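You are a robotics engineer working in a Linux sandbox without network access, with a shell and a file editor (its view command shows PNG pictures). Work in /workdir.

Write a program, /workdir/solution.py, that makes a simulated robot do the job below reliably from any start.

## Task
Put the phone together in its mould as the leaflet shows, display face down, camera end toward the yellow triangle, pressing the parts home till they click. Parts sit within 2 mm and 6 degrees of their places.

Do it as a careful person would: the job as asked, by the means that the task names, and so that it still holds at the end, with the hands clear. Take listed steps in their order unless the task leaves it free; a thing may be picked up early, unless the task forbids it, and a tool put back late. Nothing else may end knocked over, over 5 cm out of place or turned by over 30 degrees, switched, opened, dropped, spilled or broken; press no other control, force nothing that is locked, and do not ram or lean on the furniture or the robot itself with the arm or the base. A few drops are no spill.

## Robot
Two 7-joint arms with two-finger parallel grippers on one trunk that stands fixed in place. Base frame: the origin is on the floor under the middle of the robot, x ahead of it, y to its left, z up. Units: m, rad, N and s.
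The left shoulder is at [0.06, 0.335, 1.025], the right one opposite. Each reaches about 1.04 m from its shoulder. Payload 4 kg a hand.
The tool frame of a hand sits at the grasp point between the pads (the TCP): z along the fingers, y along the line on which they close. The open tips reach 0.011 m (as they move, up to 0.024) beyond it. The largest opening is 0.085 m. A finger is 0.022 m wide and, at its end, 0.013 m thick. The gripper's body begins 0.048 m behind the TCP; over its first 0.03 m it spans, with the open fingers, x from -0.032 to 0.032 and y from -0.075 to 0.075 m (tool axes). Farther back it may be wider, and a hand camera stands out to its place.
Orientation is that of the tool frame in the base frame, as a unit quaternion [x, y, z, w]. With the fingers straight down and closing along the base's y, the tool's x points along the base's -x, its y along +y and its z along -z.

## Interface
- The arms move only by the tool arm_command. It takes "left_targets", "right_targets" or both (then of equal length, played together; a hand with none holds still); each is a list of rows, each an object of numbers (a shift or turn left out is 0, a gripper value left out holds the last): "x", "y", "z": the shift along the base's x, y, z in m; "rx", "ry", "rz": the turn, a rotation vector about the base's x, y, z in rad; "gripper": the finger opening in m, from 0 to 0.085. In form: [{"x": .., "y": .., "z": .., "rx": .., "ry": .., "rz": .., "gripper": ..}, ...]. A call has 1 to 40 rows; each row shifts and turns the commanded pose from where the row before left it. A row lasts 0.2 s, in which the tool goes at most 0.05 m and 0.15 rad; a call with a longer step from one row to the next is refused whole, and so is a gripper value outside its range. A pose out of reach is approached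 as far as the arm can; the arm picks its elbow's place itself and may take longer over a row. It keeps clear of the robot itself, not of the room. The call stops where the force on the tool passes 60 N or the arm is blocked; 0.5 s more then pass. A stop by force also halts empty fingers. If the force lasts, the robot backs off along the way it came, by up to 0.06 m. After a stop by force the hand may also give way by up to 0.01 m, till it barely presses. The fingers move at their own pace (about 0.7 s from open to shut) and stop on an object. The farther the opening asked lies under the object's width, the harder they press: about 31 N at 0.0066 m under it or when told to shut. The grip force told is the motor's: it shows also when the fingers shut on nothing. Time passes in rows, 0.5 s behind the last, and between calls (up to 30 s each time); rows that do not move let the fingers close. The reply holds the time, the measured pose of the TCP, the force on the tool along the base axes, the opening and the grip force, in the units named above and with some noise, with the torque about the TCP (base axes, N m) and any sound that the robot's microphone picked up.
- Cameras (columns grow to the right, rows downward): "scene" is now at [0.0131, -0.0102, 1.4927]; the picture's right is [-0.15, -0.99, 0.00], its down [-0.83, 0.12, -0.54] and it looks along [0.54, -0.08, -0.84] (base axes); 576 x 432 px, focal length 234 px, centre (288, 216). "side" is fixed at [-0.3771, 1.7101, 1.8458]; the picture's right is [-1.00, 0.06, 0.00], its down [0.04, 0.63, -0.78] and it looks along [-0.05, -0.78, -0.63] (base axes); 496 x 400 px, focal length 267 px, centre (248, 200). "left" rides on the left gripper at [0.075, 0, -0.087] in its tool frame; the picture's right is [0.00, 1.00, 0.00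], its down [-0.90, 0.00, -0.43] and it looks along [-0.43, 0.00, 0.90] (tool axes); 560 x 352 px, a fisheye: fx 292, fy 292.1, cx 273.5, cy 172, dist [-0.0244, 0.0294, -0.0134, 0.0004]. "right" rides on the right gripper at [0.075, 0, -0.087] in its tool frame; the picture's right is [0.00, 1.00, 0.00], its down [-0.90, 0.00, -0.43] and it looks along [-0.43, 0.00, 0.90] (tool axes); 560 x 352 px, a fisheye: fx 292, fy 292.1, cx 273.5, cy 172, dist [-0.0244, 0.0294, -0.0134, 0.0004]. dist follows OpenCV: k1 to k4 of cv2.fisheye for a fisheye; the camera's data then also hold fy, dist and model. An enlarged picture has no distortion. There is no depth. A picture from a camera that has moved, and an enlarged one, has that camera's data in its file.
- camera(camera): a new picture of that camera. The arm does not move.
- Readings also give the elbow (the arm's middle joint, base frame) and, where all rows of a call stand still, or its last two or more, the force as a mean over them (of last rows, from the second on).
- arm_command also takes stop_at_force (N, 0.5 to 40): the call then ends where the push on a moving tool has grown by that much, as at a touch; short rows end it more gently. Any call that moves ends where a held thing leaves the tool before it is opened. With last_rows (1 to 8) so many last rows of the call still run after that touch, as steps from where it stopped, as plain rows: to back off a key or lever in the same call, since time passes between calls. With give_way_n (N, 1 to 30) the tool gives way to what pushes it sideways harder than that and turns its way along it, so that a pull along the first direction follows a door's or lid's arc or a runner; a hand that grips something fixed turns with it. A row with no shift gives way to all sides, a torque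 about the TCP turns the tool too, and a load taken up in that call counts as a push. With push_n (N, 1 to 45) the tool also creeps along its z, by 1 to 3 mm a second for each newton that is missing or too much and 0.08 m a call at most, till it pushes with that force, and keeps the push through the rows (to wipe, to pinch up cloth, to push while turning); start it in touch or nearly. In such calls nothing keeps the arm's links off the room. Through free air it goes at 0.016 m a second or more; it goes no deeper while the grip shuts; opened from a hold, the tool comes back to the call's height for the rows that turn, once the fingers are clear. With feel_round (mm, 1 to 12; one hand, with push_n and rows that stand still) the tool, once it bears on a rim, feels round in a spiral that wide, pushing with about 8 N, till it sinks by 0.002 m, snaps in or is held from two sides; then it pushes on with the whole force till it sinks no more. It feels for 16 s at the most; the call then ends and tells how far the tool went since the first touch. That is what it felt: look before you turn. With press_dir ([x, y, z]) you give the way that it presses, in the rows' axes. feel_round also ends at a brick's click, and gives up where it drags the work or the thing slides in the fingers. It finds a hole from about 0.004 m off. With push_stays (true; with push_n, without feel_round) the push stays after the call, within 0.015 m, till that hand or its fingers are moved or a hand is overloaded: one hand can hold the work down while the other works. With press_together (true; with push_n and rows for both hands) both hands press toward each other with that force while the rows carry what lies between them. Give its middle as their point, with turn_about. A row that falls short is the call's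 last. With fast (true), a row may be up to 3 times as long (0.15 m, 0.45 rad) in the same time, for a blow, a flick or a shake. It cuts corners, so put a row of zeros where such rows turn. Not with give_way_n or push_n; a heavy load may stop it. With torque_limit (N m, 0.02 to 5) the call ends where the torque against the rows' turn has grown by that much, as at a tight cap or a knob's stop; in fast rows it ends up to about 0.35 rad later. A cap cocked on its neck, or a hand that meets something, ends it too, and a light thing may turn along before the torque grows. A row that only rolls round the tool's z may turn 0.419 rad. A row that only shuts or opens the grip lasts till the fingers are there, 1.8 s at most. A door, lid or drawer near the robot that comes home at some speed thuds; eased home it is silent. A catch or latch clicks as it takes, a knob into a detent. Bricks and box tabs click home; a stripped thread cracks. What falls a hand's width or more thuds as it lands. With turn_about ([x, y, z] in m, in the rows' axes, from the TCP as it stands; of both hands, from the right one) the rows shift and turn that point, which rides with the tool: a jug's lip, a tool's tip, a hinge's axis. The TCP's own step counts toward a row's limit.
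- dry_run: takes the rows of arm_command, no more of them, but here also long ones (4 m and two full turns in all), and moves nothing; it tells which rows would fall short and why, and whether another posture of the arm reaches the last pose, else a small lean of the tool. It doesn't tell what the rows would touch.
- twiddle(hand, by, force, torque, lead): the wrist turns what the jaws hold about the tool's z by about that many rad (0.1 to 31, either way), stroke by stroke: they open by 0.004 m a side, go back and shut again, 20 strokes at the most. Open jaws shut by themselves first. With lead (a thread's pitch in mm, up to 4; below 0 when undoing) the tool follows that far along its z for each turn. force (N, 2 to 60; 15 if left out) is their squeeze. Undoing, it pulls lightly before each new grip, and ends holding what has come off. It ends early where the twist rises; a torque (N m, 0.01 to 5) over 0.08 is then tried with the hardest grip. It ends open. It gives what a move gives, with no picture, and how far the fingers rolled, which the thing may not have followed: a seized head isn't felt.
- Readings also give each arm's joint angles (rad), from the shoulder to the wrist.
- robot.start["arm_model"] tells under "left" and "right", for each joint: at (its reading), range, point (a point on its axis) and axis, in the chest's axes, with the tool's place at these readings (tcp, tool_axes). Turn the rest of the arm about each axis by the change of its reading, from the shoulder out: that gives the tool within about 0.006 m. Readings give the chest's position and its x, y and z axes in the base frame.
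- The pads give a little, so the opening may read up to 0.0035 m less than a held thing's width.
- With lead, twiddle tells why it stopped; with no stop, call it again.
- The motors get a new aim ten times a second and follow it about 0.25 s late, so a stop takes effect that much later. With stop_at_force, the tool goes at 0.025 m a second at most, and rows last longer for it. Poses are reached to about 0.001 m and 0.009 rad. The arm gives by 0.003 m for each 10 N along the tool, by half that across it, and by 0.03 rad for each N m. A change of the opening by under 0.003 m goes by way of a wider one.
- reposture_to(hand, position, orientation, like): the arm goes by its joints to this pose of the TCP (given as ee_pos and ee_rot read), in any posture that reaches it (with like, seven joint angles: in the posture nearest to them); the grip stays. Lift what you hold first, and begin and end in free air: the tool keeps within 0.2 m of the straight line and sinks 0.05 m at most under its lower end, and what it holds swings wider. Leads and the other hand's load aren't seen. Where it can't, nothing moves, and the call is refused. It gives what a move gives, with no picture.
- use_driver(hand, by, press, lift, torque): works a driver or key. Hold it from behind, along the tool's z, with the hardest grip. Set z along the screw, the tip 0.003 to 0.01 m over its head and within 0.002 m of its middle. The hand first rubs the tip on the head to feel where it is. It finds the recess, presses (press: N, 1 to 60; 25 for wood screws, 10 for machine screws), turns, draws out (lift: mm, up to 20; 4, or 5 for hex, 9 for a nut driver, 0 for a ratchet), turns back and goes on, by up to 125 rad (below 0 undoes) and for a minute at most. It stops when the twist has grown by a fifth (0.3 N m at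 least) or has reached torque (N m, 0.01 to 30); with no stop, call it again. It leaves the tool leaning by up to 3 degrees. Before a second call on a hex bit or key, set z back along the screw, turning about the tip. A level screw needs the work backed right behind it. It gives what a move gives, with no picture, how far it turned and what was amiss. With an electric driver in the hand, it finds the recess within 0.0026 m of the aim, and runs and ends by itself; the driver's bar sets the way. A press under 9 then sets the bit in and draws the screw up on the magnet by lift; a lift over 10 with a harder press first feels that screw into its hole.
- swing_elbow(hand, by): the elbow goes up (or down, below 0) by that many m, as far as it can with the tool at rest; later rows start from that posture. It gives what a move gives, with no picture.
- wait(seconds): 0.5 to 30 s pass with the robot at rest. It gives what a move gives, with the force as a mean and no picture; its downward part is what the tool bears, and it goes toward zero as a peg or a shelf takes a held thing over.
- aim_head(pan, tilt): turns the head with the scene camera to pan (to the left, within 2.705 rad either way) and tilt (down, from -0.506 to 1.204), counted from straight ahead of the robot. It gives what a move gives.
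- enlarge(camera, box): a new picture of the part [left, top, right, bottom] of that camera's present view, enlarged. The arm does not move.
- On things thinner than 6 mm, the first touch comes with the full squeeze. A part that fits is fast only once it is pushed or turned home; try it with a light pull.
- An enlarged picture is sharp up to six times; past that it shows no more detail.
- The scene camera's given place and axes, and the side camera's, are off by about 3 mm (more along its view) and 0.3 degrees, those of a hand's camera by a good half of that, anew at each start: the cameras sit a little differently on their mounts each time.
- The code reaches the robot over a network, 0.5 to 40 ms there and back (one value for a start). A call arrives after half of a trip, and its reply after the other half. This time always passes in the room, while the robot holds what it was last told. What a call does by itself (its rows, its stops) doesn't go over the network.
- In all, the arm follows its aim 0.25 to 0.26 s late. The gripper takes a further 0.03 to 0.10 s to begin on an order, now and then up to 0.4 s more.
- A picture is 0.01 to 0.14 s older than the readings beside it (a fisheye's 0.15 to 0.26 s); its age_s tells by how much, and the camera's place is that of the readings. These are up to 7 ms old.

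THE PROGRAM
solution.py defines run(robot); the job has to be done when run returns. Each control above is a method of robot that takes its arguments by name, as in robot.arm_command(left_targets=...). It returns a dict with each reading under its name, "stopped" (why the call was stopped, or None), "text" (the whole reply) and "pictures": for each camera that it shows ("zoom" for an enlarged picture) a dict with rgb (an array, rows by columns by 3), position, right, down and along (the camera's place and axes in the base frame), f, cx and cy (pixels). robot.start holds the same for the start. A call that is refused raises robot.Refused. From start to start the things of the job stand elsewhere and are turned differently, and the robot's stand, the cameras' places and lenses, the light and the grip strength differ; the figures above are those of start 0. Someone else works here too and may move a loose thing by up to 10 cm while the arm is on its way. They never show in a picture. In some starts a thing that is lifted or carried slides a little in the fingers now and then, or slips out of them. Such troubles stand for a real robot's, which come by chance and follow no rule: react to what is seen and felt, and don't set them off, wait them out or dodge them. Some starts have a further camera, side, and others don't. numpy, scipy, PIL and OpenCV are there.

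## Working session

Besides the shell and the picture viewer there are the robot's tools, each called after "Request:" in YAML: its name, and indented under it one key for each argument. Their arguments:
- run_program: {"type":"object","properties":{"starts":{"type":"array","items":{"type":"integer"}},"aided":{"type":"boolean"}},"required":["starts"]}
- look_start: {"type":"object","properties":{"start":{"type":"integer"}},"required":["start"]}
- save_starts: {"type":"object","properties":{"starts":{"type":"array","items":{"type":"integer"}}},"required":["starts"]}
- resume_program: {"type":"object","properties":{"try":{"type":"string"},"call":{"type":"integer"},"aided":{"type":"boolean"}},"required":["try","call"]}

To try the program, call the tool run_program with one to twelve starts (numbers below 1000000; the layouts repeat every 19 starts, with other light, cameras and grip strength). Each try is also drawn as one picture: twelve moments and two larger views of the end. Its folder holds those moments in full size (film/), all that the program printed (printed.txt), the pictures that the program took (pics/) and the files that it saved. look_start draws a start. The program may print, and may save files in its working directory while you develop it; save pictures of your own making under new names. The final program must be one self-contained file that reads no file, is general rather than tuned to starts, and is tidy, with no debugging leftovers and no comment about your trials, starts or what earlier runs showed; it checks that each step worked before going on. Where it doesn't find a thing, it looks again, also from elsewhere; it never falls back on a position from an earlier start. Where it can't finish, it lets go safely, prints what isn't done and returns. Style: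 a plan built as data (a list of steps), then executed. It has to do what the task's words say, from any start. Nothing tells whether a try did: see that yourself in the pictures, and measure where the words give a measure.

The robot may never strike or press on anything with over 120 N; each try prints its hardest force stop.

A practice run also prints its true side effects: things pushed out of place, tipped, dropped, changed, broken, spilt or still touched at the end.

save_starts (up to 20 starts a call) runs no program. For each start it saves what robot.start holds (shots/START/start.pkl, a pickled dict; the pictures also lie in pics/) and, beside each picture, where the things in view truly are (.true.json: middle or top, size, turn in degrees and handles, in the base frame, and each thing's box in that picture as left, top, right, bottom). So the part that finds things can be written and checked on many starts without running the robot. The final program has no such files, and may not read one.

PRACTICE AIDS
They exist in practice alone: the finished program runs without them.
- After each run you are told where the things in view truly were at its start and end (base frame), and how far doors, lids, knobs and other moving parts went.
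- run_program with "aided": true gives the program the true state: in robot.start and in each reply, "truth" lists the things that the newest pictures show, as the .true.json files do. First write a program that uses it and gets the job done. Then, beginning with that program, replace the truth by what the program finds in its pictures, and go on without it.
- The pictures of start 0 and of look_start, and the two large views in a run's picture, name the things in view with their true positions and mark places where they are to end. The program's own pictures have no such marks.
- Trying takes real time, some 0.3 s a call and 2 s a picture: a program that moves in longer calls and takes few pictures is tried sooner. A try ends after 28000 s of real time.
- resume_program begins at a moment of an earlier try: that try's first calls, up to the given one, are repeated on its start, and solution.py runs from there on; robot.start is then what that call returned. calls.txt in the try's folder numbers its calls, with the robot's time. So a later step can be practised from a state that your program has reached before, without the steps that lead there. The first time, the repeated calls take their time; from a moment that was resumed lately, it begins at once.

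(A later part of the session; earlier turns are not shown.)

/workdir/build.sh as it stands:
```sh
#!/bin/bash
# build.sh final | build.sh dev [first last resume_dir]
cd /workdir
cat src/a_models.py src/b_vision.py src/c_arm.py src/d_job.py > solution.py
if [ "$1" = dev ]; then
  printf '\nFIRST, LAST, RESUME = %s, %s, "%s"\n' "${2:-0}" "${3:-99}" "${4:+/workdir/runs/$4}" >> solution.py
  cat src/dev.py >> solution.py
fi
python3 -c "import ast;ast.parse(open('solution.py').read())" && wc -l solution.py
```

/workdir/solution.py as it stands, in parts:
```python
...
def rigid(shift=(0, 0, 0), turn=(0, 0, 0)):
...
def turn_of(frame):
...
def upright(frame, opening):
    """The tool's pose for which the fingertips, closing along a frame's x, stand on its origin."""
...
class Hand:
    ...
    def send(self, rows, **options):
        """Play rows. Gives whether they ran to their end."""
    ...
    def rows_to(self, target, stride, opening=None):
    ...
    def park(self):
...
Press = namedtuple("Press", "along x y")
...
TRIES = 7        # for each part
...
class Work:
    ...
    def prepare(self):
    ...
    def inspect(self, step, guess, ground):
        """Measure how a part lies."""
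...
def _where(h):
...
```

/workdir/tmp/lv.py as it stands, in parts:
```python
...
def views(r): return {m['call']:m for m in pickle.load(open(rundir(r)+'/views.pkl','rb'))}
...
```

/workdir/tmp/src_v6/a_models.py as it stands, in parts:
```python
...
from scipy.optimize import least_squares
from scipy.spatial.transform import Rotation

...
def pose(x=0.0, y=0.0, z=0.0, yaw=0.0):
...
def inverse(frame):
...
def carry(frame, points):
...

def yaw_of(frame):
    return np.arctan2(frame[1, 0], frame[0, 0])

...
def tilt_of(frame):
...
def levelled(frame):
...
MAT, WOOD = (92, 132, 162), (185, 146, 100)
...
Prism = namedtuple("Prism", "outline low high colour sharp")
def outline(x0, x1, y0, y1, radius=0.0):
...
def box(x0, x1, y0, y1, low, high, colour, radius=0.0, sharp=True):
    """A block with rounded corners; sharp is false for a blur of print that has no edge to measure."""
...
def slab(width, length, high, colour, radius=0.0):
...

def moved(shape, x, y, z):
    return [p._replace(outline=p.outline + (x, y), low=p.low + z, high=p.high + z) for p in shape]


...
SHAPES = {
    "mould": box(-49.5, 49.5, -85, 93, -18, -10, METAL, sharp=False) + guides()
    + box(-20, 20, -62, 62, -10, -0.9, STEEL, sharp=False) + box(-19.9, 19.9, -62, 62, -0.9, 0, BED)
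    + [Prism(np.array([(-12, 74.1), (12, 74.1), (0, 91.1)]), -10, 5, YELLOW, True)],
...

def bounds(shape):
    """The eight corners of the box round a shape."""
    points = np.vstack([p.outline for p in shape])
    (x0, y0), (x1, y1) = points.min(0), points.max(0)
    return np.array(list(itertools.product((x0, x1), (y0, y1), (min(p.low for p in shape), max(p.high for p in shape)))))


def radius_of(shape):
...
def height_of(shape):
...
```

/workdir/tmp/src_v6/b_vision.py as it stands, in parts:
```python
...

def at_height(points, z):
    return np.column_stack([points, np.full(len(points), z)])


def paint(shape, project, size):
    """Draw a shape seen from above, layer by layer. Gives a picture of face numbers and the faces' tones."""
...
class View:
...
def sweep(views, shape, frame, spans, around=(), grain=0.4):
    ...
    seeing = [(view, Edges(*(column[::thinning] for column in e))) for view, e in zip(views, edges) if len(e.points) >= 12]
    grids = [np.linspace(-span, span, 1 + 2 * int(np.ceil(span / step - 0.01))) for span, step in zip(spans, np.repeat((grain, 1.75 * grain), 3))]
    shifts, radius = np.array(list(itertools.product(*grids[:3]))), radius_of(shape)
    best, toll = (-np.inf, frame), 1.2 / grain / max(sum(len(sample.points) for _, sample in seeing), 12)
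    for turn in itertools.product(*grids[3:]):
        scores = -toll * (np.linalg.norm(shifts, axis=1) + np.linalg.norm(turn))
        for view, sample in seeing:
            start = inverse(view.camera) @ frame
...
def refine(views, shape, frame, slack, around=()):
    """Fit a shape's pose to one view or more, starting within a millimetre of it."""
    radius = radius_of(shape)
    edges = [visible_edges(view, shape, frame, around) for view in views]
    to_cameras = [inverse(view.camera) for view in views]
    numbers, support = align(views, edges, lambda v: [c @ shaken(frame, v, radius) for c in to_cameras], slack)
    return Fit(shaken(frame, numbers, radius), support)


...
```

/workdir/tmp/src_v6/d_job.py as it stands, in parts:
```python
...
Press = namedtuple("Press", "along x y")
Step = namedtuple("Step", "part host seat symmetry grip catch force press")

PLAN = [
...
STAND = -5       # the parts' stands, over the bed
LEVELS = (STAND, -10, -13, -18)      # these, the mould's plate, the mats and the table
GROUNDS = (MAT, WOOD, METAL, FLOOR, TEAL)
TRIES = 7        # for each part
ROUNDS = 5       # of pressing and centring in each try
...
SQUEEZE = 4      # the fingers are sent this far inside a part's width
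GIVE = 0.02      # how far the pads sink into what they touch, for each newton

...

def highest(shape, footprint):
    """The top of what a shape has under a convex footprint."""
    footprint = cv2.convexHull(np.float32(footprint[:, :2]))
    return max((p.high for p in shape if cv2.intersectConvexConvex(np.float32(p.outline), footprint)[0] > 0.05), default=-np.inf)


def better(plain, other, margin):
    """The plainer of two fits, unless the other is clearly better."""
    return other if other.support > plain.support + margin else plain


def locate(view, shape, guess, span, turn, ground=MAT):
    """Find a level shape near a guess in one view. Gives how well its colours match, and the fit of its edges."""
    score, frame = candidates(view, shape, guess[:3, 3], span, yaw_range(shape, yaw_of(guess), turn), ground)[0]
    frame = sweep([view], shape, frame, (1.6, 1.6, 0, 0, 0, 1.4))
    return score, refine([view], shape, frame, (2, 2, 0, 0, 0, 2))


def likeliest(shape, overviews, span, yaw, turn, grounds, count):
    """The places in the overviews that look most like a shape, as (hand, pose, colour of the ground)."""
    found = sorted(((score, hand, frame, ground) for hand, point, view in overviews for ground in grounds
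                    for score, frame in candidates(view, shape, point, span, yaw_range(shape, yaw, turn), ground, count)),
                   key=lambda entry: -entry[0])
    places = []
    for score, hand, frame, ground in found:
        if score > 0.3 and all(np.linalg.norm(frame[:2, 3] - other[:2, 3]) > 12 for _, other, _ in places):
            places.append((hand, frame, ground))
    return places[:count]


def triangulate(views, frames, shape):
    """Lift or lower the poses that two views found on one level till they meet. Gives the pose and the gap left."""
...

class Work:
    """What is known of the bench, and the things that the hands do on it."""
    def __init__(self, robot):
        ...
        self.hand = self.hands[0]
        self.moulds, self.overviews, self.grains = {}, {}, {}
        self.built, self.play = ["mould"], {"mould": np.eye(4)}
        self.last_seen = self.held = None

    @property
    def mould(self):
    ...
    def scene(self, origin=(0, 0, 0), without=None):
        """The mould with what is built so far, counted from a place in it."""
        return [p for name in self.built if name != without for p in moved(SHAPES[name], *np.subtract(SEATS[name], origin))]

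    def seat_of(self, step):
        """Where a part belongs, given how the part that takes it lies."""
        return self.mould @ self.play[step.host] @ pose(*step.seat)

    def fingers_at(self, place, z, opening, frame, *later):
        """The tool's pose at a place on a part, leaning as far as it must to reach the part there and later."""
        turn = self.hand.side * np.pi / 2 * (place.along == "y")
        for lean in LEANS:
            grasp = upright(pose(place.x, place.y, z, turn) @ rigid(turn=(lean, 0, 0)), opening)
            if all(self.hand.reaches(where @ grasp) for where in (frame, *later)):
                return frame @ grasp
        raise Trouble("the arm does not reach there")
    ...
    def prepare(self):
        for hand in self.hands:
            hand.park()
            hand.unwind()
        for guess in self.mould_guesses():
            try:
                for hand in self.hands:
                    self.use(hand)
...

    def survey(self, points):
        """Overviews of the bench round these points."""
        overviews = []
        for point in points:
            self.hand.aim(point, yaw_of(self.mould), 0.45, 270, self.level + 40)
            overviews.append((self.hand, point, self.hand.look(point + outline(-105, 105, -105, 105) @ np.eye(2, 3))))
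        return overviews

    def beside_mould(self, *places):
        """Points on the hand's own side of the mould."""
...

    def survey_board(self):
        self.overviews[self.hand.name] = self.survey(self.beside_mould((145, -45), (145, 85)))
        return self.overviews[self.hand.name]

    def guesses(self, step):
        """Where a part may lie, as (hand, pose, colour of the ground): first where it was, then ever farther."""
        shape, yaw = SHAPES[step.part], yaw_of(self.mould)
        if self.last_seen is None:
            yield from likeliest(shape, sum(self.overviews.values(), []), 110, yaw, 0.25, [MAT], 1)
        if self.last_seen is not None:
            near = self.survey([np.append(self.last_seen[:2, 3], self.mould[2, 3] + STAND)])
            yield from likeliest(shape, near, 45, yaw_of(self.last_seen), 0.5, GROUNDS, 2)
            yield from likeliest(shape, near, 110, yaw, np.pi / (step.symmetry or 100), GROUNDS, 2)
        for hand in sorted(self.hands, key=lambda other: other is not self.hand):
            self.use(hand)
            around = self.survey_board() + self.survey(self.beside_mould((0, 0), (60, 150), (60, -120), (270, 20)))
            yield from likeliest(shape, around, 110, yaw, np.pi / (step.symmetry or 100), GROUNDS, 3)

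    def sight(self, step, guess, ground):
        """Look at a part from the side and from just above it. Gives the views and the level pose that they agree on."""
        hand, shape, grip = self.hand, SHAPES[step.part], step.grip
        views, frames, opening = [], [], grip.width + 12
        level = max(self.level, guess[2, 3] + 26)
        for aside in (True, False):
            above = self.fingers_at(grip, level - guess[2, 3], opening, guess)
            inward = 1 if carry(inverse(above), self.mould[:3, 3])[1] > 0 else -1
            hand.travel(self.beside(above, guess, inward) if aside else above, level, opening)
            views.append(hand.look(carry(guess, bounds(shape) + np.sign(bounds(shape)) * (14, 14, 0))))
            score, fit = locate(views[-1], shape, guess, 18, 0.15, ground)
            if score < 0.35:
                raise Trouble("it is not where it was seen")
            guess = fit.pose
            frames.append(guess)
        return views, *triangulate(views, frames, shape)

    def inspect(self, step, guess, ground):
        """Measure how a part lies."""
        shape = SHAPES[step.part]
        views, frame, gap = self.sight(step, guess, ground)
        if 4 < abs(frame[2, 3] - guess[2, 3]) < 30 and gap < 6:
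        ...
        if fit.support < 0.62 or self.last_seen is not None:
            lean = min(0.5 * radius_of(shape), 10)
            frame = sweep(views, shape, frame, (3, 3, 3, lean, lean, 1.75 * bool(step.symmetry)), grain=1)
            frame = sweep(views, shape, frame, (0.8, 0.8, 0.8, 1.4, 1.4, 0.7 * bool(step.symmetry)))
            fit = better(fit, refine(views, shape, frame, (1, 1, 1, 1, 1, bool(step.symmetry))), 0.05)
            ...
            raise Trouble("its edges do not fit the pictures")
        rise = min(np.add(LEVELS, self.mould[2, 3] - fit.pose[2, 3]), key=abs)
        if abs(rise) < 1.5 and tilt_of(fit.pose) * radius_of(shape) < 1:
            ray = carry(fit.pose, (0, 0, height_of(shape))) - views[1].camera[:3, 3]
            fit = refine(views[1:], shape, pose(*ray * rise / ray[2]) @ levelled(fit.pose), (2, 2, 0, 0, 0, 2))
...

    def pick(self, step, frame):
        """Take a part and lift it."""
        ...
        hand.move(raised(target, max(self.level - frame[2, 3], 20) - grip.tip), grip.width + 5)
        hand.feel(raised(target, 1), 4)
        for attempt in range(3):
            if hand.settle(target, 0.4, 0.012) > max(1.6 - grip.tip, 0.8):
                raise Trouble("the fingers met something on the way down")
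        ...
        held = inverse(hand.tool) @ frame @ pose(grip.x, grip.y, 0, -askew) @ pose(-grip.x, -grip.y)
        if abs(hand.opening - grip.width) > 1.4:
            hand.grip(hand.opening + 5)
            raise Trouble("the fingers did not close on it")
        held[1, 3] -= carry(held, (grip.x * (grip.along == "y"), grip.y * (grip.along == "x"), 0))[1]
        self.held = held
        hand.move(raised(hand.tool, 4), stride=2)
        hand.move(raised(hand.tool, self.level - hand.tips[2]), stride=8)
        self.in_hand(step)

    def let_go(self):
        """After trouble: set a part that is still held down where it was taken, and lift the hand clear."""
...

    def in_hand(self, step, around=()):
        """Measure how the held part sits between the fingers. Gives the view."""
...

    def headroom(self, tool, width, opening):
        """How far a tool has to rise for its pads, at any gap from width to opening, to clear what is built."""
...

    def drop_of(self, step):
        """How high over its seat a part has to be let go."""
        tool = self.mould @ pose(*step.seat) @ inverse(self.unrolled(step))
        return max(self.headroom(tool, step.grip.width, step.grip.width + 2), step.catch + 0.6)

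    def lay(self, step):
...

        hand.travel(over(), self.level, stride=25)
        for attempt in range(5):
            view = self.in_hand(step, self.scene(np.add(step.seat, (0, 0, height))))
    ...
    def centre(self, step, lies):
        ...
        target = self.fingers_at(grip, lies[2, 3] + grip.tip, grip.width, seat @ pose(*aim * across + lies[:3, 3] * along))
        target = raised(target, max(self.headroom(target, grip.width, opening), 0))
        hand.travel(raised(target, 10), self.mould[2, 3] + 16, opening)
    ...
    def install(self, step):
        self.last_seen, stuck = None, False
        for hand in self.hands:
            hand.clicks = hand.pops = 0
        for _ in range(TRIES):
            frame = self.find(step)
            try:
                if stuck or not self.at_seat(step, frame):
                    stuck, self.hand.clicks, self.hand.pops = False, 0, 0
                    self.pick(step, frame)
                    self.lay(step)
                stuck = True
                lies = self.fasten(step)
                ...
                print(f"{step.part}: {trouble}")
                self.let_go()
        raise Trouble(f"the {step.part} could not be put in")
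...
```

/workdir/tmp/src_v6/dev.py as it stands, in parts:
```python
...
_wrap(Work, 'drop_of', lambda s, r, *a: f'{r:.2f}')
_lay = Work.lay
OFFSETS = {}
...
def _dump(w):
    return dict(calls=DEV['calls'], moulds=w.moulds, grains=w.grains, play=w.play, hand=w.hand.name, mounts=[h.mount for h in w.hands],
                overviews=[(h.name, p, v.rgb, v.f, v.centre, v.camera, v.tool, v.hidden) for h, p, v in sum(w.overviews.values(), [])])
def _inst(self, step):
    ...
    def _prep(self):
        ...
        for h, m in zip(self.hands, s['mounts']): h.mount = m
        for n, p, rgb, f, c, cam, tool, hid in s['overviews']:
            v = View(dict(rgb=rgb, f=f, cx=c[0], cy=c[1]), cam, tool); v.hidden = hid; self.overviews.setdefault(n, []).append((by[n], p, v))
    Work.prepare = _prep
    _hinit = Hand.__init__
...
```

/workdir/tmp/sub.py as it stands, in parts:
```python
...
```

```bash
cd /workdir
python3 - <<'E'
exec(open('tmp/sub.py').read())
# ---- models
sub(A,'''def moved(shape, x, y, z):
    return [p._replace(outline=p.outline + (x, y), low=p.low + z, high=p.high + z) for p in shape]
''','''def moved(shape, frame):
    """A shape as it stands at a level pose."""
    return [p._replace(outline=carry(frame, at_height(p.outline, 0))[:, :2],
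                       low=p.low + frame[2, 3], high=p.high + frame[2, 3]) for p in shape]
''')
sub(B,'''def at_height(points, z):
    return np.column_stack([points, np.full(len(points), z)])


''','')
sub(A,'''def yaw_of(frame):''','''def at_height(points, z):
    return np.column_stack([points, np.full(len(points), z)])


def yaw_of(frame):''')
sub(A,'''def bounds(shape):
    """The eight corners of the box round a shape."""
    points = np.vstack([p.outline for p in shape])
    (x0, y0), (x1, y1) = points.min(0), points.max(0)
    return np.array(list(itertools.product((x0, x1), (y0, y1), (min(p.low for p in shape), max(p.high for p in shape)))))
''','''def bounds(shape, margin=0.0):
    """The eight corners of the box round a shape."""
    points = np.vstack([p.outline for p in shape])
    (x0, y0), (x1, y1) = points.min(0) - margin, points.max(0) + margin
    return np.array(list(itertools.product((x0, x1), (y0, y1), (min(p.low for p in shape), height_of(shape)))))
''')
open(A,'a').write('''
def highest(shape, footprint):
    """The top of what a shape has under a convex footprint."""
    footprint = cv2.convexHull(np.float32(footprint[:, :2]))
    return max((p.high for p in shape if cv2.intersectConvexConvex(np.float32(p.outline), footprint)[0] > 0.05),
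               default=-np.inf)


def stand_of(shape):
    """The block that a part waits on, a little too wide."""
    half = bounds(shape)[-1, :2]
    x, y = half * np.where(half < half.max(), 0.55, 0.7) + 0.7
    underside = min(p.low for p in shape if cv2.pointPolygonTest(np.float32(p.outline), (0, 0), False) > 0)
    return box(-x, x, -y, y, -8, underside, MAT)


def mat_of(homes):
    """The mat that carries the stands of these parts, given by name with their poses."""
    frame = homes[max(homes, key=lambda name: radius_of(SHAPES[name]))]
    corners = np.vstack([carry(inverse(frame) @ home, bounds(SHAPES[name])) for name, home in homes.items()])
    x, y = (corners[:, 0].min() + corners[:, 0].max()) / 2, corners[:, 1].min() - 8
    return moved(box(x - 86, x + 86, y, y + 300, -13, -8, MAT), frame)


def flanks_of(shape):
    """Points along the edges that the pads can take hold of. They climb over a board's low fittings."""
    return np.vstack([at_height(np.linspace(start, end, int(np.hypot(*(end - start))) + 2), z)
                      for p in shape if p.low == 0 or p.high > 2.35
                      for start, end in zip(p.outline, np.roll(p.outline, 1, 0)) for z in (p.low, p.high)])

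''')
s=open(D).read()
import re
s=re.sub(r'bounds\((\w+)\) \+ np\.sign\(bounds\(\1\)\) \* \(([\d.]+), [\d.]+, 0\)',r'bounds(\1, \2)',s)
open(D,'w').write(s)
cut(D,'def highest(shape, footprint)','def better(')
sub(D,'''LEVELS = (STAND, -10, -13, -18)      # these, the mould's plate, the mats and the table
''','''TABLE = slab(2000, 2000, -18, WOOD)
LEVELS = (STAND, -13, -18)      # the stands, the mats and the table
''')
sub(D,'''class Work:''','''def headroom(things, tool, width, opening):
    """How far a tool has to rise for its fingers, at any gap from width to opening, to clear these things."""
    soles = [carry(tool, at_height(outline(-PAD_WIDTH / 2 - 0.3, PAD_WIDTH / 2 + 0.3,
                                           *sorted((sign * (width / 2 - 0.4), sign * (opening / 2 + depth)))),
                                   tip_reach(width) - back))
             for sign in (-1, 1) for depth, back in ((PAD_DEPTH, 0), (14, 6))]
    return max(highest(things, sole) + 0.5 - sole[:, 2].min() for sole in soles)


def bite_of(flanks, tool, width):
    """How far up the pads a part reaches, on the side where it reaches less."""
    x, y, z = carry(inverse(tool), flanks).T
    return min(np.max(tip_reach(width) - z, where=(abs(x) < 9) & (abs(y - sign * width / 2) < 1.5), initial=0)
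               for sign in (-1, 1))


def other_grips(flanks):
    """Grips all along the sides of a part, given by points on its edges."""
    for along, across, lengthwise in (("x", 0, 1), ("y", 1, 0)):
        half = np.abs(flanks[:, lengthwise]).max() + 2
        for offset in np.linspace(-half, half, 1 + 2 * int(half / 3)):
            between = flanks[np.abs(flanks[:, lengthwise] - offset) < 9]
            low, high = between[:, across].min(), between[:, across].max()
            if high - low < 78:
                yield Grip(along, *np.roll(((low + high) / 2, offset), across), between[:, 2].min() - 2, high - low)


def route(start, goal, stops, toll):
    """The stops on the cheapest way between two points, where toll(points) is the price of a millimetre there."""
    nodes = np.vstack([start, goal, *stops])
    legs = nodes[None] - nodes[:, None]
    price = sum(toll(nodes[:, None] + share * legs) for share in np.linspace(0.02, 0.98, 25)) / 25
    before = shortest_path(price * np.linalg.norm(legs, axis=-1) + 20, indices=0, return_predecessors=True)[1]
    way = [before[1]]
    while way[0]:
        way.insert(0, before[way[0]])
    return nodes[way[1:]]


class Work:''')
sub(A,'from scipy.spatial','from scipy.sparse.csgraph import shortest_path\nfrom scipy.spatial')
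sub(D,'''        self.moulds, self.overviews, self.grains = {}, {}, {}
''','''        self.moulds, self.homes, self.mats, self.grains = {}, {}, [], {}
''')
sub(D,'''        self.last_seen = self.held = None

''','''        self.last_seen, self.held, self.failed = None, None, []

''')
sub(D,'''        return [p for name in self.built if name != without for p in moved(SHAPES[name], *np.subtract(SEATS[name], origin))]
''','''        return [p for name in self.built if name != without
                for p in moved(SHAPES[name], pose(*np.subtract(SEATS[name], origin)))]

    def waiting(self, step):
        """The other parts that still lie on their stands, with their poses in the mould's frame."""
        return {name: home for name, home in self.homes.items() if name != step.part and name not in self.built}

    def clutter(self, step):
        """All that stands on the bench but this part, in the mould's frame."""
        return (TABLE + self.mats + self.scene()
                + [p for name, home in self.homes.items() for p in moved(stand_of(SHAPES[name]), home)]
                + [p for name, home in self.waiting(step).items() for p in moved(SHAPES[name], home)])
''')
sub(D,'''                for hand in self.hands:
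                    self.use(hand)
                    guess = self.moulds[hand.name] = self.measure_mould(guess)
                    self.survey_board()
                return
''','''                overviews = []
                for hand in self.hands:
                    self.use(hand)
                    guess = self.moulds[hand.name] = self.measure_mould(guess)
                    overviews += self.survey_board()
                return self.map_parts(overviews)
''')
sub(D,'''    def survey(self, points):
        """Overviews of the bench round these points."""
        overviews = []
        for point in points:
            self.hand.aim(point, yaw_of(self.mould), 0.45, 270, self.level + 40)
''','''    def survey(self, points, turn=0):
        """Overviews of the bench round these points."""
        overviews = []
        for point in points:
            self.hand.aim(point, yaw_of(self.mould) + turn * self.hand.side, 0.45, 270, self.level + 40)
''')
cut(D,'    def survey_board(self)','    def sight(','''    def survey_board(self):
        return self.survey(self.beside_mould((145, -45), (145, 85)))

    def map_parts(self, overviews):
        """Note where each part waits, and from that where the mats lie."""
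        for step in PLAN:
            shape = SHAPES[step.part]
            for hand, view, guess, _ in likeliest(shape, overviews, 110, yaw_of(self.mould), 0.25, [MAT], 1):
                self.homes[step.part] = inverse(self.moulds[hand.name]) @ locate(view, shape, guess, 4, 0.1)[1].pose
        for hand in self.hands:
            homes = {name: home for name, home in self.homes.items() if home[0, 3] * hand.side < 0}
            self.mats += mat_of(homes) if homes else []

    def guesses(self, step):
        """Where a part may lie, as (hand, pose, colour of the ground): first where it was, then ever farther."""
        shape, yaw, any_turn = SHAPES[step.part], yaw_of(self.mould), np.pi / (step.symmetry or 100)

        def places(*search):
            return [(hand, guess, ground) for hand, _, guess, ground in likeliest(shape, *search)]

        if self.last_seen is None and step.part in self.homes:
            hand = self.hands[int(self.homes[step.part][0, 3] > 0)]
            yield hand, self.moulds[hand.name] @ self.homes[step.part], MAT
        for turn in (0, 1.3) if self.last_seen is not None else ():
            near = self.survey([np.append(self.last_seen[:2, 3], self.mould[2, 3] + STAND)], turn)
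            yield from places(near, 45, yaw_of(self.last_seen), 0.5, GROUNDS, 2)
            yield from places(near, 110, yaw, any_turn, GROUNDS, 2)
        for hand in sorted(self.hands, key=lambda other: other is not self.hand):
            self.use(hand)
            around = self.survey_board() + self.survey(self.beside_mould((0, 0), (60, 150), (60, -120), (270, 20)))
            yield from places(around, 110, yaw, any_turn, GROUNDS, 3)

''')
sub(D,'''as (hand, pose, colour of the ground)."""
    found = sorted(((score, hand, frame, ground) for''','''as (hand, view, pose, colour of the ground)."""
    found = sorted(((score, hand, view, frame, ground) for''')
sub(D,'''    for score, hand, frame, ground in found:
        if score > 0.3 and all(np.linalg.norm(frame[:2, 3] - other[:2, 3]) > 12 for _, other, _ in places):
            places.append((hand, frame, ground))
''','''    for score, hand, view, frame, ground in found:
        if score > 0.3 and all(np.linalg.norm(frame[:2, 3] - other[:2, 3]) > 12 for _, _, other, _ in places):
            places.append((hand, view, frame, ground))
''')
sub(D,'''            guess = fit.pose
            frames.append(guess)
''','''            guess = fit.pose
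            frames.append(guess)
        for name, other in SHAPES.items() if score + fit.support < 1.4 else ():
            if name != step.part and 0.6 < radius_of(other) / radius_of(shape) < 1.7:
                rival_score, rival = locate(views[-1], other, guess, 4, np.pi, ground)
                if rival_score + rival.support > max(score + fit.support + 0.3, 1.4):
                    raise Trouble(f"what was seen is the {name}")
''')
sub(D,'''            lean = min(0.5 * radius_of(shape), 10)
            frame = sweep(views, shape, frame, (3, 3, 3, lean, lean, 1.75 * bool(step.symmetry)), grain=1)
''','''            leans = radius_of(shape) * np.minimum(0.65, 12 / bounds(shape)[-1, 1::-1])
            frame = sweep(views, shape, frame, (3, 3, 3, *leans, 1.75 * bool(step.symmetry)), grain=1)
''')
sub(D,'''        rise = min(np.add(LEVELS, self.mould[2, 3] - fit.pose[2, 3]), key=abs)
        if abs(rise) < 1.5 and tilt_of(fit.pose) * radius_of(shape) < 1:
''','''        lies, things = inverse(self.mould) @ fit.pose, self.clutter(step)
        support = max(highest(things, carry(lies, at_height(p.outline, 0))) - p.low for p in shape)
        rise = min(np.subtract((support, *LEVELS), lies[2, 3]), key=abs)
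        if abs(rise) < 2.4 and tilt_of(fit.pose) * radius_of(shape) < 1:
''')
# sweep: steps by the true lever of each turn
sub(B,'''    grids = [np.linspace(-span, span, 1 + 2 * int(np.ceil(span / step - 0.01))) for span, step in zip(spans, np.repeat((grain, 1.75 * grain), 3))]
    shifts, radius = np.array(list(itertools.product(*grids[:3]))), radius_of(shape)
''','''    radius = radius_of(shape)
    levers = np.append(np.minimum(1.5 * bounds(shape)[-1, 1::-1] / radius, 1), 1)
    grids = [np.linspace(-span, span, 1 + 2 * int(np.ceil(span / step - 0.01)))
             for span, step in zip(spans, grain * np.append((1, 1, 1), 1.75 / levers))]
    shifts = np.array(list(itertools.product(*grids[:3])))
''')
sub(B,'np.linalg.norm(turn))\n        for view, sample','np.linalg.norm(turn * levers))\n        for view, sample')
cut(D,'    def pick(self, step, frame)','        hand.feel(raised(target, 1), 4)\n        for attempt in range(3)','''    def ways(self, step, frame):
        """The ways to take a part where it lies, best first. The tips go down till they just press on what is there."""
        shape, local = SHAPES[step.part], inverse(self.mould)
        flanks, ways = carry(frame, flanks_of(shape)), []
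        area = carry(local @ frame, bounds(shape, 40))
        things = [p for p in self.clutter(step) if highest([p], area) > -np.inf]
        choices = [(step.grip, frame)] + [(grip, basis) for basis in (frame, levelled(frame))[:1 + (tilt_of(frame) > 0.05)]
                                          for grip in other_grips(carry(inverse(basis), flanks))]
        for grip, basis in choices:
            usual = grip is step.grip
            later = self.seat_of(step) if usual or step.part not in self.homes else self.mould @ self.homes[step.part]
            tool = self.fingers_at(grip, grip.tip, grip.width, basis, later @ inverse(frame) @ basis)
            rise = max(headroom(things, local @ tool, grip.width, grip.width + 5) - 0.5, 0)
            bite = bite_of(flanks, raised(tool, rise), grip.width)
            failures = sum(np.abs(tool - other)[:3, :3].max() < 0.3 and np.linalg.norm((tool - other)[:2, 3]) < 7
                           for other in self.failed)
            worth = min(bite, 3) + 1.2 * usual - 0.7 * failures - 0.015 * np.hypot(grip.x, grip.y) - 3 * (bite < BITE)
            ways.append(Way(worth, bite, grip, raised(tool, max(rise - 0.8, 0))))
        return sorted(ways, key=lambda way: -way.worth)

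    def pick(self, step, frame, way):
        """Take a part and lift it."""
        hand, grip, target = self.hand, way.grip, way.tool
        self.failed.append(target)
        hand.move(raised(target, max(self.level - carry(target, (0, 0, tip_reach(grip.width)))[2], 20)), grip.width + 5)
''')
sub(D,'''            if hand.settle(target, 0.4, 0.012) > max(1.6 - grip.tip, 0.8):''','''            if hand.settle(target, 0.4, 0.012) > max(way.bite - 1.3, 1.5):''')
sub(D,'''        if abs(hand.opening - grip.width) > 1.4:
''','''        if abs(hand.opening - grip.width) > 1.4 + 0.3 * grip.width * tilt_of(frame) ** 2:
''')
sub(D,'''        self.held = held
        hand.move(raised(hand.tool, 4), stride=2)
        hand.move(raised(hand.tool, self.level - hand.tips[2]), stride=8)
        self.in_hand(step)
''','''        self.held, lowest = held, min(hand.tips[2], *carry(frame, bounds(SHAPES[step.part]))[:, 2])
        hand.move(raised(hand.tool, 4), stride=2)
        hand.move(raised(hand.tool, self.level - lowest - 4), stride=8)
        self.in_hand(step)
        self.failed.pop()

    def transport(self, step, target):
        """Bring the held part to a pose of the tool, going round the parts that wait rather than over them."""
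        hand, shape = self.hand, SHAPES[step.part]
        start, goal = ((inverse(self.mould) @ tool @ self.held)[:2, 3] for tool in (hand.tool, target))
        above = raised(target, max(self.level - carry(target, (0, 0, tip_reach(step.grip.width)))[2], 0))
        near = [(inverse(home), bounds(SHAPES[name])[-1, :2] + bounds(shape, 9)[-1, :2])
                for name, home in self.waiting(step).items() if home[0, 3] * hand.side < 0]

        def at(point):
            return pose(*self.mould[:3, :2] @ (point - goal)) @ above

        def toll(points):
            return 1 + 8 * sum((np.abs(points @ to[:2, :2].T + to[:2, 3]) < size).all(-1) for to, size in near)

        corners = np.array([start, goal] + [home[:2, 3] for home in self.homes.values() if home[0, 3] * hand.side < 0])
        grid = itertools.product(*(np.arange(low, high, 12) for low, high in zip(corners.min(0), corners.max(0))))
        for point in route(start, goal, [point for point in grid if hand.reaches(at(point))], toll):
            hand.move(at(point), stride=25)
        hand.travel(target, self.level, stride=25)

    def put_back(self, step):
        """Set the held part on its stand."""
        hand, home = self.hand, self.mould @ self.homes[step.part]
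        self.transport(step, raised(home, 18) @ inverse(self.unrolled(step)))
        self.in_hand(step)
        target = raised(home, 0.8) @ inverse(self.unrolled(step))
        hand.feel(raised(target, 1.5), 3, 2.5)
        hand.settle(target, 0.5, 0.02)
        hand.grip(hand.opening + 3)
        self.last_seen, self.held = home, None
        hand.move(raised(hand.tool, 9), stride=3)
''')
cut(D,'    def let_go(self)','    def in_hand(','''    def let_go(self, step):
        """After trouble: set a part that is still held down, and lift the hand clear."""
        hand = self.hand
        hand.rest()
        if self.held is not None:
            self.last_seen = hand.tool @ self.held
            if hand.reading("finger_force") > 4 and hand.opening > 3:
                try:
                    self.put_back(step)
                except Trouble:
                    self.last_seen = hand.tool @ self.held
                    hand.feel(raised(hand.tool, -45), 3, 2.5)
                    hand.grip(hand.opening + 4)
        self.held = None
        hand.move(raised(hand.tool, max(self.level - hand.tips[2], 5)), stride=8)

''')
cut(D,'    def headroom(self, tool, width, opening)','    def drop_of(')
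sub(D,'''        tool = self.mould @ pose(*step.seat) @ inverse(self.unrolled(step))
        return max(self.headroom(tool, step.grip.width''','''        tool = pose(*step.seat) @ inverse(self.unrolled(step))
        return max(headroom(self.scene(), tool, step.grip.width''')
sub(D,'max(self.headroom(target, grip.width, opening), 0)','max(headroom(self.scene(), inverse(self.mould) @ target, grip.width, opening), 0)')
sub(D,'''        hand.travel(over(), self.level, stride=25)
''','''        self.transport(step, over())
''')
sub(D,'''        self.last_seen, stuck = None, False
''','''        self.last_seen, self.failed, stuck = None, [], False
''')
sub(D,'''            frame = self.find(step)
            try:
                if stuck or not self.at_seat(step, frame):
                    stuck, self.hand.clicks, self.hand.pops = False, 0, 0
                    self.pick(step, frame)
                    self.lay(step)
''','''            frame, taken = self.find(step), step
            self.homes.setdefault(step.part, levelled(inverse(self.mould) @ frame))
            try:
                if stuck or not self.at_seat(step, frame):
                    stuck, self.hand.clicks, self.hand.pops = False, 0, 0
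                    way = self.ways(step, frame)[0]
                    taken = step._replace(grip=way.grip)
                    self.pick(taken, frame, way)
                    if way.grip is not step.grip:
                        self.put_back(taken)
                        continue
                    self.lay(step)
''')
sub(D,'self.let_go()','self.let_go(taken)')
sub(D,'''self.seat_of(step) if usual or step.part not in self.homes else self.mould @ self.homes[step.part]''','''self.seat_of(step) if usual else self.mould @ self.homes[step.part]''')
sub(D,'''Step = namedtuple(''','''Way = namedtuple("Way", "worth bite grip tool")
Step = namedtuple(''')
sub(D,'''GIVE = 0.02 ''','''BITE = 1.7       # the pads ride over an edge that reaches less far up them
GIVE = 0.02 ''')
sub(D,'TRIES = 7 ','TRIES = 10')
# dev
sub(DEV,'''grains=w.grains, play=w.play, hand=w.hand.name, mounts=[h.mount for h in w.hands],
                overviews=[(h.name, p, v.rgb, v.f, v.centre, v.camera, v.tool, v.hidden) for h, p, v in sum(w.overviews.values(), [])])''',
'''grains=w.grains, play=w.play, hand=w.hand.name, mounts=[h.mount for h in w.hands], homes=w.homes, mats=[tuple(p) for p in w.mats])''')
sub(DEV,'''        for n, p, rgb, f, c, cam, tool, hid in s['overviews']:
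            v = View(dict(rgb=rgb, f=f, cx=c[0], cy=c[1]), cam, tool); v.hidden = hid; self.overviews.setdefault(n, []).append((by[n], p, v))
''','''        if 'homes' in s: self.homes, self.mats = s['homes'], [Prism(*p) for p in s['mats']]; return
        over = []
        for n, p, rgb, f, c, cam, tool, hid in s['overviews']:
            v = View(dict(rgb=rgb, f=f, cx=c[0], cy=c[1]), cam, tool); v.hidden = hid; over.append((by[n], p, v))
        self.map_parts(over)
''')
sub(DEV,'''_lay = Work.lay''','''_wrap(Work, 'ways', lambda s, r, *a: 'WAYS ' + ' | '.join(f'{w.worth:.1f} b{w.bite:.1f} {w.grip.along} {np.array(w.grip[1:])} tilt {np.pi-tilt_of(w.tool):.2f}' for w in r[:3]))
_wrap(Work, 'put_back', lambda s, r, *a: 'PUT BACK')
_route = route
def route(a, b, *k):
    r = _route(a, b, *k); print('    route', a, r.tolist() and r.round(), b); return r
_lay = Work.lay''')
E
sed -n '/def install/,/^def run/p' src/d_job.py
```

```text
    def install(self, step):
        self.last_seen, self.failed, stuck = None, [], False
        for hand in self.hands:
            hand.clicks = hand.pops = 0
        for _ in range(TRIES):
            frame, taken = self.find(step), step
            self.homes.setdefault(step.part, levelled(inverse(self.mould) @ frame))
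            try:
                if stuck or not self.at_seat(step, frame):
                    stuck, self.hand.clicks, self.hand.pops = False, 0, 0
                    way = self.ways(step, frame)[0]
                    taken = step._replace(grip=way.grip)
                    self.pick(taken, frame, way)
                    if way.grip is not step.grip:
                        self.put_back(taken)
                        continue
                    self.lay(step)
                stuck = True
                lies = self.fasten(step)
                self.play[step.part] = inverse(self.mould) @ self.seat_of(step) @ pose(*lies[:2, 3], 0, yaw_of(lies)) @ inverse(pose(*step.seat))
                self.built.append(step.part)
                return
            except Trouble as trouble:
                print(f"{step.part}: {trouble}")
                self.let_go(taken)
        raise Trouble(f"the {step.part} could not be put in")


def run(robot):
```

```bash
cd /workdir && python3 - <<'E'
exec(open('tmp/sub.py').read())
sub(D,'''        things = [p for p in self.clutter(step) if highest([p], area) > -np.inf]
''','''        at_home = np.linalg.norm((local @ frame - self.homes[step.part])[:3, 3]) < 2.5 and tilt_of(frame) < 0.05
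        things = TABLE if at_home else [p for p in self.clutter(step) if highest([p], area) > -np.inf]
''')
sub(D,'''            tool = self.fingers_at(grip, grip.tip, grip.width, basis, later @ inverse(frame) @ basis)
''','''            try:
                tool = self.fingers_at(grip, grip.tip, grip.width, basis, later @ inverse(frame) @ basis)
            except Trouble:
                continue
''')
sub(D,'''        return sorted(ways, key=lambda way: -way.worth)
''','''        if not ways:
            raise Trouble("the arm does not reach it")
        return sorted(ways, key=lambda way: -way.worth)
''')
sub(D,'''        for _ in range(TRIES):
            frame, taken = self.find(step), step
            self.homes.setdefault(step.part, levelled(inverse(self.mould) @ frame))
''','''        for attempt in range(TRIES):
            frame, taken = self.find(step), step
            if step.part not in self.homes or not attempt and abs(frame[2, 3] - self.mould[2, 3] - STAND) < 1:
                self.homes[step.part] = levelled(inverse(self.mould) @ frame)
''')
E
cat > tmp/e13.py <<'E'

def _run(robot):
    w = Work(robot); w.prepare(); S = {s.part: s for s in PLAN}; w.play.update({n: np.eye(4) for n in SEATS})
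    for n, hm in w.homes.items(): print('H', n, hm[:3, 3], round(np.degrees(yaw_of(hm)), 1))
    print('M', [p.outline.round() for p in w.mats])
    truth = lambda name: [(e['centre'], e['foot_top_z'], e['yaw'], e['tilt']) for e in DEV['truth'] or [] if name in e['name']]
    name = 'main board'; step = S[name]; frame = w.find(step); w.pick(step, frame, w.ways(step, frame)[0]); h = w.hand; dest = w.mould @ pose(-160, 66, -13)
    t = raised(dest, 3) @ inverse(w.held); h.travel(raised(t, 3), w.level, stride=25); h.feel(raised(t, -3), 1.5, 2); h.grip(57); w.held = None
    h.move(raised(h.tool, 10), stride=3)
    edge = w.mats[0].outline[:, 0].min()
    for spot, push, dx in (((0, 0), 2, -12), ((15, 3), 4, -12), ((0, 0), 7, -12), ((15, 3), 3, None)):
        w.last_seen = dest; dest = w.inspect(step, dest, MAT); d = inverse(w.mould) @ dest
        dx = dx or edge + 27 - 16 - d[0, 3]
        print('R at', d[:3, 3], round(np.degrees(yaw_of(d)), 1), 'next', spot, push, dx, truth(name))
        t = w.fingers_at(Press('x', *spot), 2.3, 0, dest)
        h.travel(raised(t, 8), w.level, 0); h.feel(raised(t, -3), 1.5, 2)
        h.send(h.rows_to(pose(*w.mould[:3, 0] * dx) @ h.tool, 3), push_n=push); print('R  ', _where(h))
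        h.move(raised(h.tool, 12), stride=3); dest = pose(*w.mould[:3, 0] * dx) @ dest
    for k in range(2):
        dest = w.find(step); d = inverse(w.mould) @ dest; print('R at', d[:3, 3], round(np.degrees(yaw_of(d)), 1), truth(name))
        way = w.ways(step, dest)[0]; taken = step._replace(grip=way.grip)
        try:
            w.pick(taken, dest, way); w.put_back(taken); d = inverse(w.mould) @ w.find(step); print('R back', d[:3, 3], np.degrees(turn_of(d)), truth(name)); break
        except Trouble as e: print('T', e); w.let_go(taken)
    w.hand.park()
TAIL = 34
E
./build.sh dev 0 99 016_start0 && cat tmp/e13.py >> solution.py
```

```text
1469 solution.py
```

Request:
resume_program:
  try: "016_start0"
  call: 89
  aided: true

```text
start 0: the program ran to its end; ended at 339 s after 127 calls; force stops 0; side effects: none; picture: runs/040_start0/film.png
truly, at the start (base frame, m): cleaned display middle [0.438, 0.174, 0.754], turned -89.0 degrees; earpiece middle [0.421, -0.223, 0.755], turned -89.0 degrees; selfie camera middle [0.469, -0.222, 0.755], turned -89.0 degrees; vibration motor middle [0.517, -0.221, 0.755], turned -89.0 degrees; middle frame middle [0.439, 0.084, 0.755], turned -89.0 degrees; main board middle [0.548, 0.175, 0.754], turned -89.0 degrees; board cover middle [0.549, 0.085, 0.754], turned -89.0 degrees; small battery middle [0.622, 0.176, 0.755], turned -89.0 degrees; link cable middle [0.623, 0.086, 0.755], turned -89.0 degrees; phone back middle [0.463, -0.132, 0.756], turned -89.0 degrees; charging board middle [0.583, -0.116, 0.755], turned -89.0 degrees; main camera middle [0.584, -0.174, 0.755], turned -89.0 degrees; wide camera middle [0.585, -0.232, 0.755], turned -89.0 degrees; loudspeaker middle [0.647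, -0.115, 0.755], turned -89.0 degrees; port cover middle [0.648, -0.173, 0.755], turned -89.0 degrees; lens cover middle [0.649, -0.231, 0.754], turned -89.0 degrees
truly, at the end (base frame, m): cleaned display middle [0.438, 0.174, 0.754], turned -89.0 degrees; earpiece middle [0.421, -0.223, 0.755], turned -89.0 degrees; selfie camera middle [0.469, -0.222, 0.755], turned -89.0 degrees; vibration motor middle [0.517, -0.221, 0.755], turned -89.0 degrees; middle frame middle [0.439, 0.084, 0.755], turned -89.0 degrees; main board middle [0.57, 0.145, 0.746], turned -90.0 degrees; board cover middle [0.549, 0.086, 0.754], turned -89.0 degrees; small battery middle [0.622, 0.176, 0.755], turned -89.0 degrees; link cable middle [0.623, 0.087, 0.755], turned -89.0 degrees; phone back middle [0.463, -0.132, 0.756], turned -89.0 degrees; charging board middle [0.583, -0.116, 0.755], turned -89.0 degrees; main camera middle [0.584, -0.174, 0.755], turned -89.0 degrees; wide camera middle [0.585, -0.232, 0.755], turned -89.0 degrees; loudspeaker middle [0.647, -0.115, 0.755], turned -89.0 degrees; port cover middle [0.648, -0.173, 0.755], turned -89.0 degrees; lens cover middle [0.649, -0.231, 0.754], turned -89.0 degrees
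H display [-189.13  -66.28   -5.  ] 0.9
H middle frame [-98.79 -65.31  -5.  ] 0.7
H selfie camera [206.98 -35.16  -5.  ] 0.3
H earpiece [207.86 -83.57  -5.  ] 1.2
H main board [-190.24   43.53   -5.  ] 0.6
H wide camera [217.52  80.7   -5.  ] -0.4
H main camera [159.51  79.11  -5.  ] 0.4
H board cover [-100.17   44.58   -5.  ] 1.2
H vibration motor [205.91  12.8   -5.  ] 13.9
H charging board [101.5   77.75  -5.  ] 0.4
H loudspeaker [ 99.97 142.14  -5.  ] 1.1
H port cover [157.9  143.56  -5.  ] 1.6
H battery [-190.93  117.93   -5.  ] 0.6
H link cable [-101.06  118.13   -5.  ] 0.6
H back [116.85 -41.57  -5.  ] 1.4
H lens cover [216.2  145.53  -5.  ] 0.8
M [array([[ -61.,  163.],
R at [-158.81   65.43  -13.  ] 0.5 next (0, 0) 2 -12 [([0.569, 0.144, 0.746], [0.745, 0.747], -90.0, 0)]
R   tips [-170.13   65.13  -11.09] w=0.0 gf=23.8 F=[ 1.  -1.5  3. ]
R at [-159.07   65.33  -13.  ] 0.7 next (15, 3) 4 -12 [([0.569, 0.144, 0.746], [0.745, 0.747], -90.0, 0)]
R   tips [-153.37   68.73  -10.89] w=0.0 gf=21.1 F=[-1.  -0.9  3.3]
R at [-159.7    65.44  -13.  ] 0.5 next (0, 0) 7 -12 [([0.569, 0.145, 0.746], [0.745, 0.747], -90.0, 0)]
R   tips [-167.63   66.57  -11.  ] w=0.2 gf=21.1 F=[ 1.6 -3.6  6.3]
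R at [-160.61   65.81  -13.  ] 0.5 next (15, 3) 3 -61.64817743669116 [([0.57, 0.145, 0.746], [0.745, 0.747], -90.0, 0)]
R   tips [-205.82   69.28  -13.39] w=0.0 gf=25.2 F=[-0.3 -1.8  1.4]
R at [-162.45   65.57  -13.  ] 0.3 [([0.57, 0.147, 0.746], [0.745, 0.747], -90.0, 0)]
T it slipped out of the fingers
R at [-160.05   66.05  -13.  ] 0.1 [([0.57, 0.145, 0.746], [0.745, 0.747], -90.0, 0)]
T the fingers did not close on it
```

```bash
cd /workdir && python3 - <<'E'
s=open('tmp/e13.py').read()
a=s.index("    for spot, push"); b=s.index("    for k in range(2)")
s=s[:a]+'''    for along, gap, push, dx, dy in (('x', 55, 1.5, -8, 0), ('x', 53, 1.5, 0, -4), ('x', 53, 0, -8, 0), ('y', 25.5, 1.5, 0, 4), ('x', 55, 1.5, None, 0)):
        w.last_seen = dest; dest = w.inspect(step, dest, MAT); d = inverse(w.mould) @ dest
        dx = edge + 27 - 16 - d[0, 3] if dx is None else dx
        print('R at', d[:3, 3], round(np.degrees(yaw_of(d)), 1), 'next', along, gap, push, dx, dy, truth(name))
        t = w.fingers_at(Press(along, 0, 0), -0.5, gap, dest); shift = pose(*w.mould[:3, :2] @ (dx, dy))
        h.travel(raised(t, 8), w.level, gap + 4); h.feel(raised(t, 1), 3); h.settle(t, 0.4, 0.012); h.grip(gap)
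        h.send(h.rows_to(shift @ h.tool, 3), **(dict(push_n=push) if push else {})); print('R  ', _where(h)); h.grip(gap + 4)
        h.move(raised(h.tool, 12), stride=3); dest = shift @ dest
'''+s[b:]
s=s.replace("    for n, hm in w.homes.items(): print('H', n, hm[:3, 3], round(np.degrees(yaw_of(hm)), 1))\n    print('M', [p.outline.round() for p in w.mats])\n","")
open('tmp/e13.py','w').write(s)
E
./build.sh dev 0 99 016_start0 && cat tmp/e13.py >> solution.py; grep -n "WAYS" runs/040_start0/log.txt | cut -c1-250
```

```text
1469 solution.py
79:  [98] ways(0): WAYS 4.2 b3.2 x [ 0.  -1.  -2.4 54. ] tilt 0.00 | 2.8 b2.8 y [ 0.   0.  -2.  24.6] tilt 0.00 | 2.8 b2.8 x [ 0.  0. -2. 54.] tilt 0.00
151:  [181] ways(0): WAYS -1.0 b0.8 x [ 0.  -1.  -2.4 54. ] tilt 0.00 | -2.2 b0.8 x [ 0.  0. -2. 54.] tilt 0.00 | -2.3 b0.8 x [-0.    3.58 -2.   54.  ] tilt 0.00
176:  [206] ways(0): WAYS -1.7 b0.8 x [ 0.  -1.  -2.4 54. ] tilt 0.00 | -2.2 b0.8 y [ 3.22  0.   -2.   24.6 ] tilt 0.00 | -2.3 b0.8 y [ 6.44  0.   -2.   24.6 ] tilt 0.00
```

Request:
resume_program:
  try: "016_start0"
  call: 89
  aided: true

```text
start 0: the program ran to its end; ended at 394 s after 174 calls; force stops 0; side effects: none; picture: runs/041_start0/film.png
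truly, at the start (base frame, m): cleaned display middle [0.438, 0.174, 0.754], turned -89.0 degrees; earpiece middle [0.421, -0.223, 0.755], turned -89.0 degrees; selfie camera middle [0.469, -0.222, 0.755], turned -89.0 degrees; vibration motor middle [0.517, -0.221, 0.755], turned -89.0 degrees; middle frame middle [0.439, 0.084, 0.755], turned -89.0 degrees; main board middle [0.548, 0.175, 0.754], turned -89.0 degrees; board cover middle [0.549, 0.085, 0.754], turned -89.0 degrees; small battery middle [0.622, 0.176, 0.755], turned -89.0 degrees; link cable middle [0.623, 0.086, 0.755], turned -89.0 degrees; phone back middle [0.463, -0.132, 0.756], turned -89.0 degrees; charging board middle [0.583, -0.116, 0.755], turned -89.0 degrees; main camera middle [0.584, -0.174, 0.755], turned -89.0 degrees; wide camera middle [0.585, -0.232, 0.755], turned -89.0 degrees; loudspeaker middle [0.647, -0.115, 0.755], turned -89.0 degrees; port cover middle [0.648, -0.173, 0.755], turned -89.0 degrees; lens cover middle [0.649, -0.231, 0.754], turned -89.0 degrees
truly, at the end (base frame, m): cleaned display middle [0.438, 0.174, 0.754], turned -89.0 degrees; earpiece middle [0.421, -0.223, 0.755], turned -89.0 degrees; selfie camera middle [0.469, -0.222, 0.755], turned -89.0 degrees; vibration motor middle [0.517, -0.221, 0.755], turned -89.0 degrees; middle frame middle [0.439, 0.084, 0.755], turned -89.0 degrees; main board middle [0.57, 0.151, 0.746], turned -89.0 degrees; board cover middle [0.549, 0.085, 0.754], turned -89.0 degrees; small battery middle [0.618, 0.174, 0.755], turned -87.0 degrees; link cable middle [0.623, 0.086, 0.755], turned -89.0 degrees; phone back middle [0.463, -0.132, 0.756], turned -89.0 degrees; charging board middle [0.583, -0.116,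 0.755], turned -89.0 degrees; main camera middle [0.584, -0.174, 0.755], turned -89.0 degrees; wide camera middle [0.585, -0.232, 0.755], turned -89.0 degrees; loudspeaker middle [0.647, -0.115, 0.755], turned -89.0 degrees; port cover middle [0.648, -0.173, 0.755], turned -89.0 degrees; lens cover middle [0.649, -0.231, 0.754], turned -89.0 degrees
R at [-159.63   65.63  -13.  ] 0.5 next x 55 1.5 -8 0 [([0.57, 0.145, 0.746], [0.745, 0.747], -90.0, 0)]
R   tips [-166.05   66.85  -11.09] w=55.7 gf=1.5 F=[-0.4 -2.1  4.1]
R at [-160.9    65.87  -13.  ] 0.7 next x 53 1.5 0 -4 [([0.57, 0.146, 0.746], [0.745, 0.747], -90.0, 0)]
R   tips [-161.01   62.88  -13.2 ] w=53.2 gf=0.6 F=[1.6 0.  1. ]
R at [-160.96   65.72  -13.  ] 0.5 next x 53 0 -8 0 [([0.569, 0.146, 0.746], [0.745, 0.747], -90.0, 0)]
R   tips [-166.89   65.85  -10.98] w=53.8 gf=1.6 F=[-0.8 -1.8  3. ]
R at [-162.23   65.47  -13.  ] 0.8 next y 25.5 1.5 0 4 [([0.569, 0.147, 0.746], [0.745, 0.747], -90.0, 0)]
R   tips [-161.23   67.85   -5.15] w=26.3 gf=0.1 F=[-2.7 -2.5  2.5]
R at [-162.08   65.82  -13.  ] 0.7 next x 55 1.5 -60.17967001983291 0 [([0.569, 0.147, 0.746], [0.745, 0.747], -90.0, 0)]
R   tips [-222.67   66.23  -10.97] w=55.3 gf=1.3 F=[ 0.7 -1.   2.2]
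R at [-166.9    65.78  -13.  ] 1.0 [([0.57, 0.152, 0.746], [0.745, 0.747], -89.0, 0)]
T the fingers did not close on it
R at [-166.57   66.02  -13.  ] 1.1 [([0.57, 0.152, 0.746], [0.745, 0.747], -89.0, 0)]
T the fingers did not close on it
```

```bash
cd /workdir && cat > tmp/e14.py <<'E'

def _run(robot):
    w = Work(robot); w.prepare(); S = {s.part: s for s in PLAN}; w.play.update({n: np.eye(4) for n in SEATS})
    truth = lambda name: [(e['centre'], e['foot_top_z'], e['yaw'], e['tilt']) for e in DEV['truth'] or [] if name in e['name']]
    name = 'main board'; step = S[name]; frame = w.find(step); w.pick(step, frame, w.ways(step, frame)[0]); h = w.hand; dest = w.mould @ pose(0, -132, -18)
    t = raised(dest, 3) @ inverse(w.held); h.travel(raised(t, 3), w.level, stride=25); h.feel(raised(t, -3), 1.5, 2); h.grip(57); w.held = None
    h.move(raised(h.tool, 10), stride=3)
    # direction s along the board's x; the fingers' closing axis; lean about the board's y (tips lead if > 0)
    for s, along, lean, gap, label in ((1, 'y', 0, 0, 'side'), (-1, 'x', 0, 0, 'outer'), (1, 'y', 0.5, 0, 'side shovel'), (-1, 'x', 0.5, 0, 'outer shovel'), (1, 'y', -0.5, 0, 'side rake'), (-1, 'x', -0.5, 0, 'outer rake'), (0, 'x', 0, 0, '')):
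        w.last_seen = None; dest = w.inspect(step, dest, WOOD); d = inverse(w.mould) @ dest
        print('R at', d[:3, 3], round(np.degrees(yaw_of(d)), 1), 'next', label, truth(name))
        if not s: break
        half = 11 if along == 'y' else 8
        t = upright(dest @ pose(-s * (27 + half + 4), 0, half * abs(np.sin(lean))) @ rigid(turn=(0, -s * lean, 0)) @ pose(yaw=np.pi / 2 * (along == 'y')), gap)
        h.travel(raised(t, 8), w.level, gap); h.grip(0); h.feel(raised(t, -3), 1.5, 1.5); shift = pose(*dest[:3, 0] * s * 14); z0 = h.tips[2]
        h.send(h.rows_to(shift @ h.tool, 2), push_n=1.5); print('R  ', f'{z0 - w.mould[2, 3]:.1f}', _where(h))
        h.move(raised(h.tool, 15), stride=3); dest = pose(*dest[:3, 0] * s * 5) @ dest
    w.hand.park()
TAIL = 34
E
./build.sh dev 0 99 016_start0 && cat tmp/e14.py >> solution.py
```

```text
1469 solution.py
```

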